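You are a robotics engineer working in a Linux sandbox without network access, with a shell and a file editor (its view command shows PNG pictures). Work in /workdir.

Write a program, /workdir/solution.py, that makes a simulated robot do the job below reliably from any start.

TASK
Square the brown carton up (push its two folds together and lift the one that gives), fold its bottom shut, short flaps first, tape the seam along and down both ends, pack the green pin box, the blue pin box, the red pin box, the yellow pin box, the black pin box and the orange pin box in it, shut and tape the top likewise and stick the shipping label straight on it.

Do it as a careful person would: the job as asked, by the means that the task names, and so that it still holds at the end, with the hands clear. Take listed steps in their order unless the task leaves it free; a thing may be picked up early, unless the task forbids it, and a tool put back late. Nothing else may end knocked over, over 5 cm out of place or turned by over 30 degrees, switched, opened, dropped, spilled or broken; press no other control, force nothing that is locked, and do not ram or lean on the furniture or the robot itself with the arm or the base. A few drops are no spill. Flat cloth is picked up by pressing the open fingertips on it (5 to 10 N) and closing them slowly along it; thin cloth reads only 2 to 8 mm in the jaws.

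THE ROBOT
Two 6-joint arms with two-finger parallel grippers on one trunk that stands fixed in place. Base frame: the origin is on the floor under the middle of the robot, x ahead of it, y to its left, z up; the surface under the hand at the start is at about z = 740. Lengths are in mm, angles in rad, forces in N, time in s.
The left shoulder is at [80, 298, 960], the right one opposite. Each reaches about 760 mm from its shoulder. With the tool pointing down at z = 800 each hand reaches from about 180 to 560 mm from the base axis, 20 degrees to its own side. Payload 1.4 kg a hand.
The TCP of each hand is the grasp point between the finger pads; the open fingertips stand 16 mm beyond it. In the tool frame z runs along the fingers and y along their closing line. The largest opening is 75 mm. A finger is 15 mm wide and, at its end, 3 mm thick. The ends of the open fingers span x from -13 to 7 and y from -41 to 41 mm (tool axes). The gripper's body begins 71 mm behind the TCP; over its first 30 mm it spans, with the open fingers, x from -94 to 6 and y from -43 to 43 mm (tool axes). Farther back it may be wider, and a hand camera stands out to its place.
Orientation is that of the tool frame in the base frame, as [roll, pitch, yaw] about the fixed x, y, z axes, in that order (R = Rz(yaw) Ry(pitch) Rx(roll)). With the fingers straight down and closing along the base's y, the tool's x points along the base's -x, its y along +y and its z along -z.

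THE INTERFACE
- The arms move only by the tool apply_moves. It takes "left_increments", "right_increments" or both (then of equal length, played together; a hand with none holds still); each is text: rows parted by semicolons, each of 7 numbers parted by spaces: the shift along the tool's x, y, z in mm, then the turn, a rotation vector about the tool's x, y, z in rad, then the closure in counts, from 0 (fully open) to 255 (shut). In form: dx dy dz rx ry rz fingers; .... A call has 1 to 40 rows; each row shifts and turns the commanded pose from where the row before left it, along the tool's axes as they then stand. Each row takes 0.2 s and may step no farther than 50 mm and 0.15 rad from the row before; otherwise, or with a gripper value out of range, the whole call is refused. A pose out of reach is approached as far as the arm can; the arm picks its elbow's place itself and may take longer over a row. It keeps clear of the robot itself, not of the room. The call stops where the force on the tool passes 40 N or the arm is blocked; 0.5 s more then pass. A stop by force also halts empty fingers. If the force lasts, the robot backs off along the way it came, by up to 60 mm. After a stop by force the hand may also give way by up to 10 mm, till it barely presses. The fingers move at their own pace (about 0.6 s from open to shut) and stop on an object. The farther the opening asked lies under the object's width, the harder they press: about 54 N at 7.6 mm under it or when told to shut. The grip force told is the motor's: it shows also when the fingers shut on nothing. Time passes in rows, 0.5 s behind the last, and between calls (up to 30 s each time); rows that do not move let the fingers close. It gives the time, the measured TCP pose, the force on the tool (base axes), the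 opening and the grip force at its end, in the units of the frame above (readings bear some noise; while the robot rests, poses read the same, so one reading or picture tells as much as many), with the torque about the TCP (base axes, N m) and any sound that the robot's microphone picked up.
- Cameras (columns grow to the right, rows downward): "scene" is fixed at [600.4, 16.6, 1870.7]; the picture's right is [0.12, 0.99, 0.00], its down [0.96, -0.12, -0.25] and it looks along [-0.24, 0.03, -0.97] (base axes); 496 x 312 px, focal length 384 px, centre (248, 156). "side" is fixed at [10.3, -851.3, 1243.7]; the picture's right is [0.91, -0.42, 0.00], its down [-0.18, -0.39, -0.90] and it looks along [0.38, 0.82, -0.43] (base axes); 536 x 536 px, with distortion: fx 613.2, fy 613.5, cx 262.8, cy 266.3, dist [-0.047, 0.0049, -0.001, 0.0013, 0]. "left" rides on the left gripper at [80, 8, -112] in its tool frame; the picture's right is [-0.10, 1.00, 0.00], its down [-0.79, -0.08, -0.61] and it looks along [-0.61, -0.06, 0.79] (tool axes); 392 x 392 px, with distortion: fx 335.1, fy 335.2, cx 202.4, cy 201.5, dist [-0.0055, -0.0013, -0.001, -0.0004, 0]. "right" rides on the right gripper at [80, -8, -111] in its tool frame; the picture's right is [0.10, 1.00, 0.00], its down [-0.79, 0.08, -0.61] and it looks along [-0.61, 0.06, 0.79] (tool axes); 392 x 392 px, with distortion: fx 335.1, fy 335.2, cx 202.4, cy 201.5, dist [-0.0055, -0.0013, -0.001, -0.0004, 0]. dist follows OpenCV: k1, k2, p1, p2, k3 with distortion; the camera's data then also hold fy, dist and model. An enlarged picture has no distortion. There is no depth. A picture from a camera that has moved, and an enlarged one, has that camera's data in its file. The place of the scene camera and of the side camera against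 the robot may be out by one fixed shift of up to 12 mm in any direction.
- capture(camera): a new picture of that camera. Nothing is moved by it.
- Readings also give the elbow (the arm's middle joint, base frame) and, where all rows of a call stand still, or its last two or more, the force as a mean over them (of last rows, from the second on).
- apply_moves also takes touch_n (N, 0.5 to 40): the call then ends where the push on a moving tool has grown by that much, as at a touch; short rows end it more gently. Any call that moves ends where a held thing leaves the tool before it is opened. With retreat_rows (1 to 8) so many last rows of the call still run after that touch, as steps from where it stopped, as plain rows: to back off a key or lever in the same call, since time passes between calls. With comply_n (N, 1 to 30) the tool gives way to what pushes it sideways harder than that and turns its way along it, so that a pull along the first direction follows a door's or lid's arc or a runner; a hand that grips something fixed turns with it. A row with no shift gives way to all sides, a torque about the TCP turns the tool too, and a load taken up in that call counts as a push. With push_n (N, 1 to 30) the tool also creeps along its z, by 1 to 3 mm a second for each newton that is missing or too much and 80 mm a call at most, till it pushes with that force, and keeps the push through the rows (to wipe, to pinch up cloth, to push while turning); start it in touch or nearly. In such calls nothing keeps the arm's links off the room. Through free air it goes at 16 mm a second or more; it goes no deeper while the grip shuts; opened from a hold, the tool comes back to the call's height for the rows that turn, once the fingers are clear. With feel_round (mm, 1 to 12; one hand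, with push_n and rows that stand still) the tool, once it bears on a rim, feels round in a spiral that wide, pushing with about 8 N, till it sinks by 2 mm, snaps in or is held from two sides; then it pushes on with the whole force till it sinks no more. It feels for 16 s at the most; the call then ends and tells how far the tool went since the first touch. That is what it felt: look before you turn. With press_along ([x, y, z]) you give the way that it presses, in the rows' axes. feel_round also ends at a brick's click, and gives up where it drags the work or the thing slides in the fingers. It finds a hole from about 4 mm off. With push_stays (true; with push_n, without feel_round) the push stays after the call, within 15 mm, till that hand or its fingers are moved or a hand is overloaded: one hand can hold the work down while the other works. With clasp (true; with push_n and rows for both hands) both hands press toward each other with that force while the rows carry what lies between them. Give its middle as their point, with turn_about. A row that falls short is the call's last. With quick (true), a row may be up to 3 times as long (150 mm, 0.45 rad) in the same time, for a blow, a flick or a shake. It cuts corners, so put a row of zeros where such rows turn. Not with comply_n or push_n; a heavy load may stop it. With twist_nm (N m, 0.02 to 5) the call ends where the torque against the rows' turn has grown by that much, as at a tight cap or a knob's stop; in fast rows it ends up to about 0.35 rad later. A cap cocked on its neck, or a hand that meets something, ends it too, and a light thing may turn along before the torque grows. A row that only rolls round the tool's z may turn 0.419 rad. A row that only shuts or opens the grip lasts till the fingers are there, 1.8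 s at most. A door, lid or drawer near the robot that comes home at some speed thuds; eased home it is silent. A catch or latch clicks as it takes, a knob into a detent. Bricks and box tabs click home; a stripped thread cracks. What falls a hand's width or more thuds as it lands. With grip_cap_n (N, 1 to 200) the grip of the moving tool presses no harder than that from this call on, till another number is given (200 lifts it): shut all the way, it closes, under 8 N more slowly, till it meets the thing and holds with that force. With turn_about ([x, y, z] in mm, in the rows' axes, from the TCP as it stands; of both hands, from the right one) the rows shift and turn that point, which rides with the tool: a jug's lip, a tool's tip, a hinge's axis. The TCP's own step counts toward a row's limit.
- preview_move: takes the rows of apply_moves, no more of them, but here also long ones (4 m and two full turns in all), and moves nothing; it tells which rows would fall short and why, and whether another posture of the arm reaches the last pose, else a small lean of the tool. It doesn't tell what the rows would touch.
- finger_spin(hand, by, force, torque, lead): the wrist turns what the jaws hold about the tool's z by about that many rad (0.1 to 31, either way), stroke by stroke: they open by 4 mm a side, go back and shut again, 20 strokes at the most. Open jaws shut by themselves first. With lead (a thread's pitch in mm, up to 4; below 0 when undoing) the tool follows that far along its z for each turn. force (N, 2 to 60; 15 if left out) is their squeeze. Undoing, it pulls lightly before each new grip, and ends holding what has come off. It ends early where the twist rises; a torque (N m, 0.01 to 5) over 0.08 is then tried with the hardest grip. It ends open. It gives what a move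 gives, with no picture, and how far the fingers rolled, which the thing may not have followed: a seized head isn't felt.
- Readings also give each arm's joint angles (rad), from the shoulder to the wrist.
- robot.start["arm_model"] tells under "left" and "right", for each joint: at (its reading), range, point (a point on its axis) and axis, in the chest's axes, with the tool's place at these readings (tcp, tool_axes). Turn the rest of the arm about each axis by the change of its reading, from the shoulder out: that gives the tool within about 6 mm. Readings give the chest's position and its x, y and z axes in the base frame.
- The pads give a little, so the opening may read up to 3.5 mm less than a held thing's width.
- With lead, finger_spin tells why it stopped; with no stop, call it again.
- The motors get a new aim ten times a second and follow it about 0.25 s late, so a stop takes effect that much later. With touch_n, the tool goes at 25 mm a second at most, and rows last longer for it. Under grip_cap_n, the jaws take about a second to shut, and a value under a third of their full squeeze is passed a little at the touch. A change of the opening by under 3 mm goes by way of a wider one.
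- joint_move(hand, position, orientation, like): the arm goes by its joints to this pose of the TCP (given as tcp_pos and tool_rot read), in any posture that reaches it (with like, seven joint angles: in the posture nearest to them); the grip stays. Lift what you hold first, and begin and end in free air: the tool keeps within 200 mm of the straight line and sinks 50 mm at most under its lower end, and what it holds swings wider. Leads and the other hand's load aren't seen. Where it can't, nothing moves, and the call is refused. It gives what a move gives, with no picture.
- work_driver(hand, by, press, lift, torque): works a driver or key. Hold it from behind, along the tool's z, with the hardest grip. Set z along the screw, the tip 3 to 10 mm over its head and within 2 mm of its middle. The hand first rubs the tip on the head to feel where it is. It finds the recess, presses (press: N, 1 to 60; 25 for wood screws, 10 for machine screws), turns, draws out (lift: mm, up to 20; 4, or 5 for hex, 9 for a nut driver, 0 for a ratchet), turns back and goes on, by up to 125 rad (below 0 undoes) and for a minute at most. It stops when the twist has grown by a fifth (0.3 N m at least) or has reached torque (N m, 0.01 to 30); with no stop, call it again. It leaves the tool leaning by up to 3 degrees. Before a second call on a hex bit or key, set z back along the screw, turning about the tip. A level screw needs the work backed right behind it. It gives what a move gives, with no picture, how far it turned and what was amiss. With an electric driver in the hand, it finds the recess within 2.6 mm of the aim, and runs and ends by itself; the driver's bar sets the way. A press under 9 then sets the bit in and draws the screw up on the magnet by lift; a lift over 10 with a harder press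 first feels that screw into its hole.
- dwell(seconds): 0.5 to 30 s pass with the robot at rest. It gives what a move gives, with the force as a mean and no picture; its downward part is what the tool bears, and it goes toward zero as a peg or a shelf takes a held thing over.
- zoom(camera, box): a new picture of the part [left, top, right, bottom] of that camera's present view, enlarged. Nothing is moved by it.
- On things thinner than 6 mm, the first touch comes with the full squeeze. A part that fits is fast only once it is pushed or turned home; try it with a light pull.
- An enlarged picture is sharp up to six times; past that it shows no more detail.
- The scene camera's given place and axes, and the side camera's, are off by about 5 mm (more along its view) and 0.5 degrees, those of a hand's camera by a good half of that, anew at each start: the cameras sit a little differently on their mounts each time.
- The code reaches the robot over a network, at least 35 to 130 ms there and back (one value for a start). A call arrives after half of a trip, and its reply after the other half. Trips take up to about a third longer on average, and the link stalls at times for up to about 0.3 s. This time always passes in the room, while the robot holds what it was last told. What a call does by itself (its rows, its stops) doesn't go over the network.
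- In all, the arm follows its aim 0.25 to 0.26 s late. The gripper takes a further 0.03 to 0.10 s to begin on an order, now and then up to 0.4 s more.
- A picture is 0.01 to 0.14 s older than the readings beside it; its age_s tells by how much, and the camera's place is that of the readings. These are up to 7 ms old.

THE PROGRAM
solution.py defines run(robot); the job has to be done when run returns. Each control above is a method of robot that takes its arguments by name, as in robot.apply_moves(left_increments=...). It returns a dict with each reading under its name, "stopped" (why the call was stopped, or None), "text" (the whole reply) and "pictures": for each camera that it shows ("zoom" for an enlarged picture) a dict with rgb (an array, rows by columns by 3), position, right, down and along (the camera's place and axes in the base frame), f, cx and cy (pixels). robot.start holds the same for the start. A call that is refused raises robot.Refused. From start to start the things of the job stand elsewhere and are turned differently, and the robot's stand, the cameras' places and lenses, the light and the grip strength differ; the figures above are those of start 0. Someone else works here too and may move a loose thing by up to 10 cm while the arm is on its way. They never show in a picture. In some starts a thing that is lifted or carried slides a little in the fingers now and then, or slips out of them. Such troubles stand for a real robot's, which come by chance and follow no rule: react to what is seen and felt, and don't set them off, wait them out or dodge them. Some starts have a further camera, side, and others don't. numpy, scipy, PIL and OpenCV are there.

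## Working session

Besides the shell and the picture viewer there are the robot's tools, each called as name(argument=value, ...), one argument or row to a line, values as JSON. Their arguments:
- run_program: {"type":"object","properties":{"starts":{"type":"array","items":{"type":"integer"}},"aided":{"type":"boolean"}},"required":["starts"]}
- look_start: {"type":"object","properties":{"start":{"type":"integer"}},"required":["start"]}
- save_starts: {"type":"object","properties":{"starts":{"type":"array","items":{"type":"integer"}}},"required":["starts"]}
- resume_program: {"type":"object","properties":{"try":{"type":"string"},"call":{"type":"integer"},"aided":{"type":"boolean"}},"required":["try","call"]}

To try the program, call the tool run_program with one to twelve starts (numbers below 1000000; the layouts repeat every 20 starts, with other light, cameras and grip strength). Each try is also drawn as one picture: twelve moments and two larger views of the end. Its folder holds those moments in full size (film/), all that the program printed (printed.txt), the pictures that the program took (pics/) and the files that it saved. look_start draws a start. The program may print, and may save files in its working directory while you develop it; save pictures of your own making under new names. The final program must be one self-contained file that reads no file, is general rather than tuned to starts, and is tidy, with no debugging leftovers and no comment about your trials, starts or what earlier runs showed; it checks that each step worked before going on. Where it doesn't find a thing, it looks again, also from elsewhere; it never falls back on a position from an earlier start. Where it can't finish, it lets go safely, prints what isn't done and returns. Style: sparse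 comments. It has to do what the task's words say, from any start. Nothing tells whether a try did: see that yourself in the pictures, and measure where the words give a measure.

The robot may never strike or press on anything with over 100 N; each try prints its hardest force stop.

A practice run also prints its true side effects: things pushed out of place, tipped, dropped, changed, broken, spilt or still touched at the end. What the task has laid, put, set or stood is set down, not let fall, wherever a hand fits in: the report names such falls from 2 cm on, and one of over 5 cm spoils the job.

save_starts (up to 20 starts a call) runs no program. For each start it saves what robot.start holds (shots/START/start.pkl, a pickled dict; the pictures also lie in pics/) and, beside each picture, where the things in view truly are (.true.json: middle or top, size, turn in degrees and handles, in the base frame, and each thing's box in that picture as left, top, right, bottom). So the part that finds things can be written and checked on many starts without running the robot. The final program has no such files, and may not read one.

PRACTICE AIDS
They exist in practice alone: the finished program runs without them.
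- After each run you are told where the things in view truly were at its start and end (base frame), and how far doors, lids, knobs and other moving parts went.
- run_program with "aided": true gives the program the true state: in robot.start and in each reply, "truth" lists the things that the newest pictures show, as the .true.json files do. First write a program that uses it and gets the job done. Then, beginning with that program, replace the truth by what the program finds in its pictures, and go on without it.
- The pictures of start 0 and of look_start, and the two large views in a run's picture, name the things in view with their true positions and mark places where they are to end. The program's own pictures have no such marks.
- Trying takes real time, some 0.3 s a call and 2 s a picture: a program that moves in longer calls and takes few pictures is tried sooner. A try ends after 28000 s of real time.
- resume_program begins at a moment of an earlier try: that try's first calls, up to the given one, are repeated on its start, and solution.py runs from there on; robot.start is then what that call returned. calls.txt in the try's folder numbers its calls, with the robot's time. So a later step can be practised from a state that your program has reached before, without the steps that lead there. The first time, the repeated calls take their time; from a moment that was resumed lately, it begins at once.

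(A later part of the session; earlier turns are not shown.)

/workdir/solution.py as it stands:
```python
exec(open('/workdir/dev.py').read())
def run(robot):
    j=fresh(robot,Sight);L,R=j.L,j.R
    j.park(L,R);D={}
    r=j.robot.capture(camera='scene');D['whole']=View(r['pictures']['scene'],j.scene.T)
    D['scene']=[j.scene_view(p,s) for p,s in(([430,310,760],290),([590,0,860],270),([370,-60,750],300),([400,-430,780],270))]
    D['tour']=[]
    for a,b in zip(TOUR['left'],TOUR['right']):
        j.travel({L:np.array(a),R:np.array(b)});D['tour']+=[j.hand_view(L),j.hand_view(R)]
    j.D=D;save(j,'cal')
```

```bash
cd /workdir && ls && wc -l src/*.py dev.py
```

```text
dev.py
dev0.py
mont.py
old
pics
runs
shots
show.sh
solution.py
src
start0
t_ba.py
t_ba2.py
t_cal.py
t_cam.py
t_find.py
t_fit.py
t_g.py
t_kin.py
t_lay.py
t_lay2.py
t_pin.py
t_reach.py
t_reach2.py
t_reach3.py
t_reach4.py
t_sv.py
t_views.py
t_x.py
tmp
  179 src/a_kin.py
  299 src/b_motion.py
  182 src/c_vision.py
  182 src/d_find.py
  124 src/e_sight.py
   74 dev.py
 1040 total
```

```bash
cd /workdir && cat src/a_kin.py src/b_motion.py
```

```text
"""Squares a flat carton, closes and tapes it round six pin boxes and labels it."""
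import itertools
import math

import cv2
import numpy as np
from scipy.optimize import least_squares
from scipy.spatial.transform import Rotation

TABLE = 740.0
X, Y, Z = np.eye(3)
DOWN = np.diag([-1.0, 1.0, -1.0])
Q_LOW = np.array([-2.583, -1.535, 0.035, -1.535, 0.035, -2.059])
Q_HIGH = np.array([3.019, 2.059, 3.054, 1.535, 3.106, 2.059])
WRIST_TO_TCP = np.array([44.0, 0.0, 166.3])
STIFFNESS = np.array([80.0, 80.0, 80.0, 10.2, 10.2, 10.2]) * 1000
rad, deg = np.radians, np.degrees


def vec(*a):
    return np.array(a, float)


def unit(v):
    return np.asarray(v, float) / np.linalg.norm(v)


def rot(v):
    return cv2.Rodrigues(np.asarray(v, float))[0]


def rotvec(R):
    v = vec(R[2, 1] - R[1, 2], R[0, 2] - R[2, 0], R[1, 0] - R[0, 1]) / 2
    s, c = math.sqrt(v @ v), (R[0, 0] + R[1, 1] + R[2, 2] - 1) / 2
    return v * math.atan2(s, c) / max(s, 1e-12) if c > -0.9 else Rotation.from_matrix(R).as_rotvec()


def rx(a):
    c, s = math.cos(a), math.sin(a)
    return np.array([[1, 0, 0], [0, c, -s], [0, s, c]])


def ry(a):
    c, s = math.cos(a), math.sin(a)
    return np.array([[c, 0, s], [0, 1, 0], [-s, 0, c]])


def rz(a):
    c, s = math.cos(a), math.sin(a)
    return np.array([[c, -s, 0], [s, c, 0], [0, 0, 1]])


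def wrap(a, period=2 * math.pi):
    return (a + period / 2) % period - period / 2


def pose(R=None, p=(0, 0, 0)):
    T = np.eye(4)
    if R is not None:
        T[:3, :3] = R
    T[:3, 3] = p
    return T


def inv(T):
    return pose(T[:3, :3].T, -T[:3, :3].T @ T[:3, 3])


def at(T, points):
    return np.asarray(points, float) @ T[:3, :3].T + T[:3, 3]


def shifted(T, d):
    return pose(T[:3, :3], T[:3, 3] + d)


def blend(A, B, s):
    turn = rotvec(A[:3, :3].T @ B[:3, :3])
    return pose(A[:3, :3] @ rot(turn * s), A[:3, 3] + s * (B[:3, 3] - A[:3, 3]))


def gap_between(A, B):
    return np.linalg.norm(B[:3, 3] - A[:3, 3]), np.linalg.norm(rotvec(A[:3, :3].T @ B[:3, :3]))


def axes(z, x):
    """Rotation with the given z axis and its x axis as near to x as can be."""
    z = unit(z)
    x = unit(np.asarray(x, float) - z * np.dot(x, z))
    return np.array([x, z[[1, 2, 0]] * x[[2, 0, 1]] - z[[2, 0, 1]] * x[[1, 2, 0]], z]).T


def yaw_of(T):
    return math.atan2(T[1, 0], T[0, 0])


def chain(side, q):
    """Tool pose, and a point on and the direction of each joint axis. side: +1 right, -1 left."""
    base = vec(60, -300 * side, 960)
    A = rz(side * q[0])
    shoulder = base + 20 * A[:, 0]
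    elbow = shoulder + A @ ry(q[1]) @ vec(0, 0, 264)
    pitch = elbow + A @ ry(q[1] + q[2] - math.pi / 2) @ vec(245, 0, 60)
    B = A @ ry(q[1] + q[2] + q[3] - math.pi)
    wrist = pitch - 74 * B[:, 2]
    R = B @ rx(-side * (q[4] - math.pi / 2)) @ rz(-side * q[5]) @ DOWN
    points = np.array([base, shoulder, elbow, pitch, wrist, wrist])
    ways = np.array([side * Z, A[:, 1], A[:, 1], A[:, 1], -side * B[:, 0], side * R[:, 2]])
    return pose(R, wrist + R @ WRIST_TO_TCP), points, ways


def fk(side, q):
    return chain(side, q)[0]


def ik(side, T):
    """Joint angles (elbow up) and their least margin to a limit in rad; below 0 out of reach."""
    R = T[:3, :3]
    w = T[:3, 3] - R @ WRIST_TO_TCP - vec(60, -300 * side, 960)
    az = math.atan2(w[1], w[0])
    M = rz(-az) @ R @ DOWN
    phi = math.atan2(M[0, 2], M[2, 2])
    lean = -math.asin(max(-1.0, min(1.0, M[1, 2])))
    roll = math.atan2(M[1, 0], M[1, 1])
    r = math.hypot(w[0], w[1]) - 20 + 74 * math.sin(phi)
    h = w[2] + 74 * math.cos(phi)
    upper, fore = 264.0, math.hypot(245, 60)
    c = (r * r + h * h - upper ** 2 - fore ** 2) / (2 * upper * fore)
    bend = math.acos(max(-1.0, min(1.0, c)))
    q2 = math.atan2(r, h) - math.atan2(fore * math.sin(bend), upper + fore * math.cos(bend))
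    q3 = bend + math.atan2(60, 245)
    q = vec(side * az, q2, q3, wrap(phi + math.pi - q2 - q3), math.pi / 2 - side * lean, -side * roll)
    margin = min((q - Q_LOW).min(), (Q_HIGH - q).min(), bend - 0.25 if c < 1 else -0.25 - (c - 1))
    return q, margin


def tip(point, z, x, back=16.0):
    """Tool pose with the fingertips at a point."""
    R = axes(z, x)
    return pose(R, np.asarray(point, float) - back * R[:, 2])


HAND = np.array([[-68, 0, -90, 44], [-20, 0, -90, 44], [-44, 0, -135, 40], [-32, 0, -52, 26], [-12, 0, -20, 14],
                 [40, 0, -110, 10], [80, 0, -112, 18]], float)

LINKS = np.vstack([np.linspace(*np.eye(5)[[a, a + 1]], n) for a, n in ((0, 7), (2, 5), (3, 3))])


def body(side, q, opening=0.0, load=None):
    """The arm as balls (x, y, z, radius), the hand and its load last."""
    T, points, _ = chain(side, q)
    knee = points[2] + rz(side * q[0]) @ ry(q[1] + q[2] - math.pi / 2) @ vec(60, 0, 60)
    links = LINKS @ np.c_[[points[1], points[2], knee, points[3], points[4]], [40, 40, 36, 38, 40]]
    fingers = [[x, s * (opening / 2 + y), z, r] for s in (-1, 1) for x, y, z, r in ((-2, 2, 10, 6), (-10, 4, -25, 12))]
    hand = np.vstack([HAND, fingers] + ([] if load is None else [load]))
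    return np.vstack([links, placed(T, hand)])


def between(balls, others):
    return (np.linalg.norm(balls[:, None, :3] - others[:, :3], axis=2) - balls[:, 3:] - others[:, 3]).min()


def outside(balls, blocks):
    """Least distance of the balls from any of the blocks, each a pose and half sizes."""
    poses, halves = map(np.array, zip(*blocks))
    d = abs((balls[:, :3] - poses[:, None, :3, 3]) @ poses[:, :3, :3]) - halves[:, None]
    return (np.sqrt((np.maximum(d, 0) ** 2).sum(2)) + np.minimum(d.max(2), 0) - balls[:, 3]).min()


def block(frame, x0, x1, y0, y1, z0, z1):
    return frame @ pose(None, vec(x0 + x1, y0 + y1, z0 + z1) / 2), vec(x1 - x0, y1 - y0, z1 - z0) / 2


def placed(T, balls):
    return np.c_[at(T, balls[:, :3]), balls[:, 3]]


def level(x, y, z, yaw=0.0):
    return pose(rz(yaw), [x, y, z])


PLAY = rad([0.17, 0.06, 0.03, 0.03, 0.06, 0.08])
FLEX = vec(0.04, 0.04, 0.05, 0.055, 0.055, 0.03)
PLATFORM = (pose(None, [0, 0, 850]), vec(135, 410, 42))
MAST = (pose(None, [-22, 0, 1200]), vec(32, 32, 330))
PARK = vec(-0.9, -0.45, 1.85, 1.1, 1.57, 0)


class Failed(Exception):
    pass


class Arm:
    """One arm. Poses handed in and out are true ones; the motors' frame differs by the joint offsets."""

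    def __init__(self, name, start):
        self.name, self.side = name, 1 if name == "right" else -1
        self.offset, self.bias, self.way = np.zeros((3, 6))
        self.shift = np.zeros(3)
        self.fingers, self.loads, self.held = 0, {}, None
        self.q = None
        self.take(start)
        self.cmd, self.last, self.lost, self.home = self.read.copy(), None, False, self.q
        self.nominal_mount = self.mount = inv(self.read) @ camera_pose(start["pictures"][name])

    def take(self, reply):
        n = self.name
        self.read = pose(Rotation.from_euler("xyz", reply[n + "_tool_rot"]).as_matrix(), reply[n + "_tcp_pos"])
        q = np.array(reply[n + "_joint angles"])[[0, 1, 3, 4, 5, 6]]
        if self.q is not None:
            self.way = np.clip(self.way + (q - self.q) / 0.003, -1, 1)
        self.q = q
        self.force = np.array(reply.get(n + "_mean force", reply[n + "_force"]), float)
        self.gap, self.squeeze = reply[n + "_finger_gap"], reply[n + "_gripper_force"]

    def fk(self, q):
        return shifted(fk(self.side, q), self.shift)

    def ik(self, T):
        return ik(self.side, shifted(T, -self.shift))[0]

    @property
    def strain(self):
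        return ik(self.side, self.cmd)[0] - self.q

    @property
    def links(self):
        """Joint angles beyond the gears' play and give, without the offsets."""
        return self.q - PLAY * self.way - FLEX * self.strain

    @property
    def now(self):
        return self.fk(self.links + self.offset)

    @property
    def aim(self):
        return self.last if self.last is not None else self.now

    def give(self, q):
        """How far the joints yield to the loads: each a force that the hand exerts, and its point in the tool."""
        if not self.loads:
            return np.zeros(6)
        T, points, ways = chain(self.side, q)
        torque = sum((np.cross(at(T, p) - points, f) * ways).sum(1) for f, p in self.loads.values())
        return torque / STIFFNESS * (1 + FLEX)

    def motor(self, T):
        q = self.ik(T)
        q = q - self.offset + self.bias + self.give(q)
        return fk(self.side, np.clip(q, Q_LOW + 0.004, Q_HIGH - 0.004))

    def margin(self, T):
        q, m = ik(self.side, shifted(T, -self.shift))
        q = q - self.offset
        return min(m + 0.03, (q - Q_LOW).min(), (Q_HIGH - q).min())

    def balls(self, q=None):
        q = self.q + self.offset if q is None else q
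        return body(self.side, q, 75 * (1 - self.fingers / 255), self.held) + np.r_[self.shift, 0]


def camera_pose(picture):
    R = np.array([picture["right"], picture["down"], picture["along"]], float).T
    return pose(Rotation.from_matrix(R).as_matrix(), picture["position"])


def counts(opening):
    return int(round(min(255, max(0, 255 * (1 - opening / 75)))))


class Motion:
    def __init__(self, robot):
        self.robot = robot
        self.L, self.R = Arm("left", robot.start), Arm("right", robot.start)
        self.reply, self.heard = robot.start, ""
        self.blocks = {"table": [block(pose(), 0, 1000, -1000, 1000, TABLE - 100, TABLE)],
                       "leaflet": [block(pose(ry(0.42), [560, 0, 850]), -25, 25, -330, 330, -200, 200)]}

    def took(self, reply):
        self.reply = reply
        self.L.take(reply)
        self.R.take(reply)
        self.heard += "".join(line for line in reply["text"].splitlines() if line.startswith("heard"))

    def other(self, arm):
        return self.L if arm is self.R else self.R

    def play(self, plans, **options):
        """Sends motor poses, a row each. Returns why it stopped, or None."""
        total = len(next(iter(plans.values())))
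        for first in range(0, total, 40):
            text = {}
            for arm, poses in plans.items():
                rows, last = [], arm.cmd
                for T in poses[first:first + 40]:
                    D = inv(last) @ T
                    rows.append(" ".join(f"{v:.5f}" for v in [*D[:3, 3], *rotvec(D[:3, :3])]) + f" {arm.fingers}")
                    last = T
                text[arm.name + "_increments"] = ";".join(rows)
            self.took(self.robot.apply_moves(**text, **options))
            stopped = self.reply["stopped"]
            for arm, poses in plans.items():
                part = poses[first:first + 40]
                short = arm.name + " hand out of reach" in self.reply["text"]
                if stopped:
                    arm.cmd = arm.read if "measured one" in stopped else nearest_on([arm.cmd] + part, arm.read)
                else:
                    arm.cmd = part[-1]
                arm.lost |= bool(stopped) or short
            if stopped:
                return stopped
        return None

    def move(self, paths, step=30.0, turn=0.1, rest=0, **options):
        """Straight lines through true poses; the arms pass their waypoints together."""
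        paths = {arm: [p] if isinstance(p, np.ndarray) else list(p) for arm, p in paths.items()}
        count = max(len(p) for p in paths.values())
        paths = {arm: [arm.aim] + p + p[-1:] * (count - len(p)) for arm, p in paths.items()}
        plans = {arm: [] for arm in paths}
        for k in range(count):
            gaps = np.array([gap_between(p[k], p[k + 1]) for p in paths.values()])
            n = max(1, math.ceil(max(gaps[:, 0].max() / step, gaps[:, 1].max() / turn) - 1e-6))
            for arm, p in paths.items():
                plans[arm] += [arm.motor(blend(p[k], p[k + 1], (i + 1) / n)) for i in range(n)]
        for arm, p in paths.items():
            plans[arm] = eased(arm, arm.motor(p[0]), plans[arm])
        stopped = self.play(refined({arm: p + p[-1:] * rest for arm, p in plans.items()}), **options)
        for arm, p in paths.items():
            arm.last = None if stopped else p[-1]
        return stopped

    def hold(self, *arms, rows=2, **options):
        return self.play({arm: [arm.cmd] * rows for arm in arms}, **options)

    def grip(self, arm, opening, **options):
        arm.fingers = counts(opening)
        return self.hold(arm, rows=1, **options)

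    def settle(self, *arms, tolerance=1.8, tries=3):
        """Trims the joint commands until the readings match the aims; for free air."""
        for _ in range(tries):
            off = {arm: arm.aim for arm in arms
                   if max(np.divide(gap_between(arm.now, arm.aim), (1, 0.01))) > tolerance}
            if not off:
                return
            for arm, T in off.items():
                arm.bias = np.clip(arm.bias + 0.9 * (arm.ik(T) - arm.links - arm.offset), -0.2, 0.2)
            self.move(off)

    def room(self, arm, q, ignore=(), other=None):
        """Least distance of the arm, at these joint angles, from all that it could meet."""
        balls = arm.balls(q)
        gaps = [outside(balls[4:], self.things(ignore) + [PLATFORM, MAST]),
                between(balls[15:], np.vstack([balls[:5], [60, -300 * arm.side, 920, 50]]))]
        if "arm" not in ignore:
            gaps.append(between(balls, self.other(arm).balls() if other is None else other) - 30)
        return min(gaps)

    def things(self, ignore=()):
        return [b for name, parts in self.blocks.items() if name not in ignore for b in parts]

    def ease(self, arm, poses, ignore=("arm",), floor=-math.inf):
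        """1 where all poses are well within reach and clear, below 0 where one isn't; gives up under floor."""
        ease = min(1.0, min(arm.margin(T) for T in poses) / 0.3)
        for T in poses:
            if ease <= floor:
                break
            ease = min(ease, self.room(arm, arm.ik(T), ignore) / 20)
        return ease

    def route(self, arm, goal, ignore=()):
        """Joint waypoints to the goal that keep clear of everything."""
        first = arm.ik(arm.aim)
        ends = [min(18, self.room(arm, q, ignore) - 3) for q in (first, goal)]

        def shortfall(qs):
            worst = 0
            for a, b in zip(qs, qs[1:]):
                for q in np.linspace(a, b, 2 + int(abs(b - a).max() / 0.09))[1:]:
                    need = min(18, *(e + 40 * abs(q - end).max() for e, end in zip(ends, (first, goal))))
                    worst = max(worst, need - self.room(arm, q, ignore))
                    if worst > least:
                        return worst
            return worst

        def raised(q, by):
            return np.clip(q + by * vec(0, -0.9, 0.25, 0.4, 0, 0), Q_LOW + 0.05, Q_HIGH - 0.05)

        rng = np.random.default_rng(0)
        middle = (first + goal) / 2
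        options = [[], [raised(middle, 0.3)], [raised(first, 0.3), raised(goal, 0.3)], [raised(middle, 0.6)],
                   [raised(first, 0.6), raised(goal, 0.6)], [raised(first, 0.3), PARK, raised(goal, 0.3)]]
        options += [[np.clip(raised(middle, 0.4) + rng.normal(0, 0.2 + k / 150, 6), Q_LOW + 0.1, Q_HIGH - 0.1)]
                    for k in range(60)]
        best, least = None, math.inf
        for via in options:
            if all(abs(ik(arm.side, fk(arm.side, q))[0] - q).max() < 1e-3 for q in via):
                lack = shortfall([first] + via + [goal])
                if lack < least:
                    best, least = via, lack
                if lack <= 0:
                    break
        return [first] + best + [goal]

    def travel(self, goals, rate=0.12, ignore=()):
        """Goes by the joints, through free air, to poses or joint angles."""
        goals = {arm: T if T.ndim == 2 else arm.fk(T) for arm, T in goals.items()}
        plans = {}
        for arm, T in goals.items():
            self.resume(arm)
            qs = self.route(arm, arm.ik(T), ignore + (("arm",) if len(goals) > 1 else ()))
            path = [q for a, b in zip(qs, qs[1:]) for q in np.linspace(a, b, 2 + int(abs(b - a).max() / rate))[1:]]
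            if arm.held is None:
                arm.bias = np.zeros(6)
            plans[arm] = eased(arm, arm.motor(arm.aim), [arm.motor(arm.fk(q)) for q in path])
        count = max(len(p) for p in plans.values())
        stopped = self.play(refined({arm: p + p[-1:] * (count - len(p)) for arm, p in plans.items()}))
        for arm, T in goals.items():
            arm.last = None if stopped else T
        return stopped

    def resume(self, arm):
        """After a stop the commanded pose is known only roughly; this sets it anew."""
        if arm.lost:
            T = arm.motor(arm.now)
            try:
                self.took(self.robot.joint_move(hand=arm.name, position=list(T[:3, 3]),
                                                orientation=list(Rotation.from_matrix(T[:3, :3]).as_euler("xyz"))))
                arm.cmd, arm.last, arm.lost = T, None, False
            except self.robot.Refused:
                pass

    def park(self, *arms):
        self.travel({arm: PARK for arm in arms})


def best_of(options, worth):
    """The best option and its worth; worth gets the best so far, to give up early."""
    best, most = None, -math.inf
    for option in options:
        value = worth(option, most)
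        if value > most:
            best, most = option, value
    return best, most


def eased(arm, first, poses, rows=5):
    """Spreads a change of trim or load over the first rows."""
    jump = ik(arm.side, arm.cmd)[0] - ik(arm.side, first)[0]
    rows = min(rows, len(poses))
    return [fk(arm.side, ik(arm.side, T)[0] + jump * (1 - (i + 1) / rows)) if i + 1 < rows else T
            for i, T in enumerate(poses)]


def refined(plans):
    """Splits rows that are too long for the robot."""
    out = {arm: [] for arm in plans}
    last = {arm: arm.cmd for arm in plans}
    for k in range(len(next(iter(plans.values())))):
        gaps = np.array([gap_between(last[arm], p[k]) for arm, p in plans.items()])
        n = max(1, math.ceil(max(gaps[:, 0].max() / 48, gaps[:, 1].max() / 0.145)))
        for arm, p in plans.items():
            out[arm] += [blend(last[arm], p[k], (i + 1) / n) for i in range(n)]
            last[arm] = p[k]
    return out


def nearest_on(poses, T):
    """The pose on a polyline of poses that is nearest to T."""
    best, least = poses[0], math.inf
    for A, B in zip(poses, poses[1:]):
        d = np.r_[B[:3, 3] - A[:3, 3], 100 * rotvec(B[:3, :3] @ A[:3, :3].T)]
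        e = np.r_[T[:3, 3] - A[:3, 3], 100 * rotvec(T[:3, :3] @ A[:3, :3].T)]
        s = min(1.0, max(0.0, d @ e / (d @ d + 1e-9)))
        miss = np.linalg.norm(e - s * d)
        if miss < least:
            best, least = blend(A, B, s), miss
    return best
```

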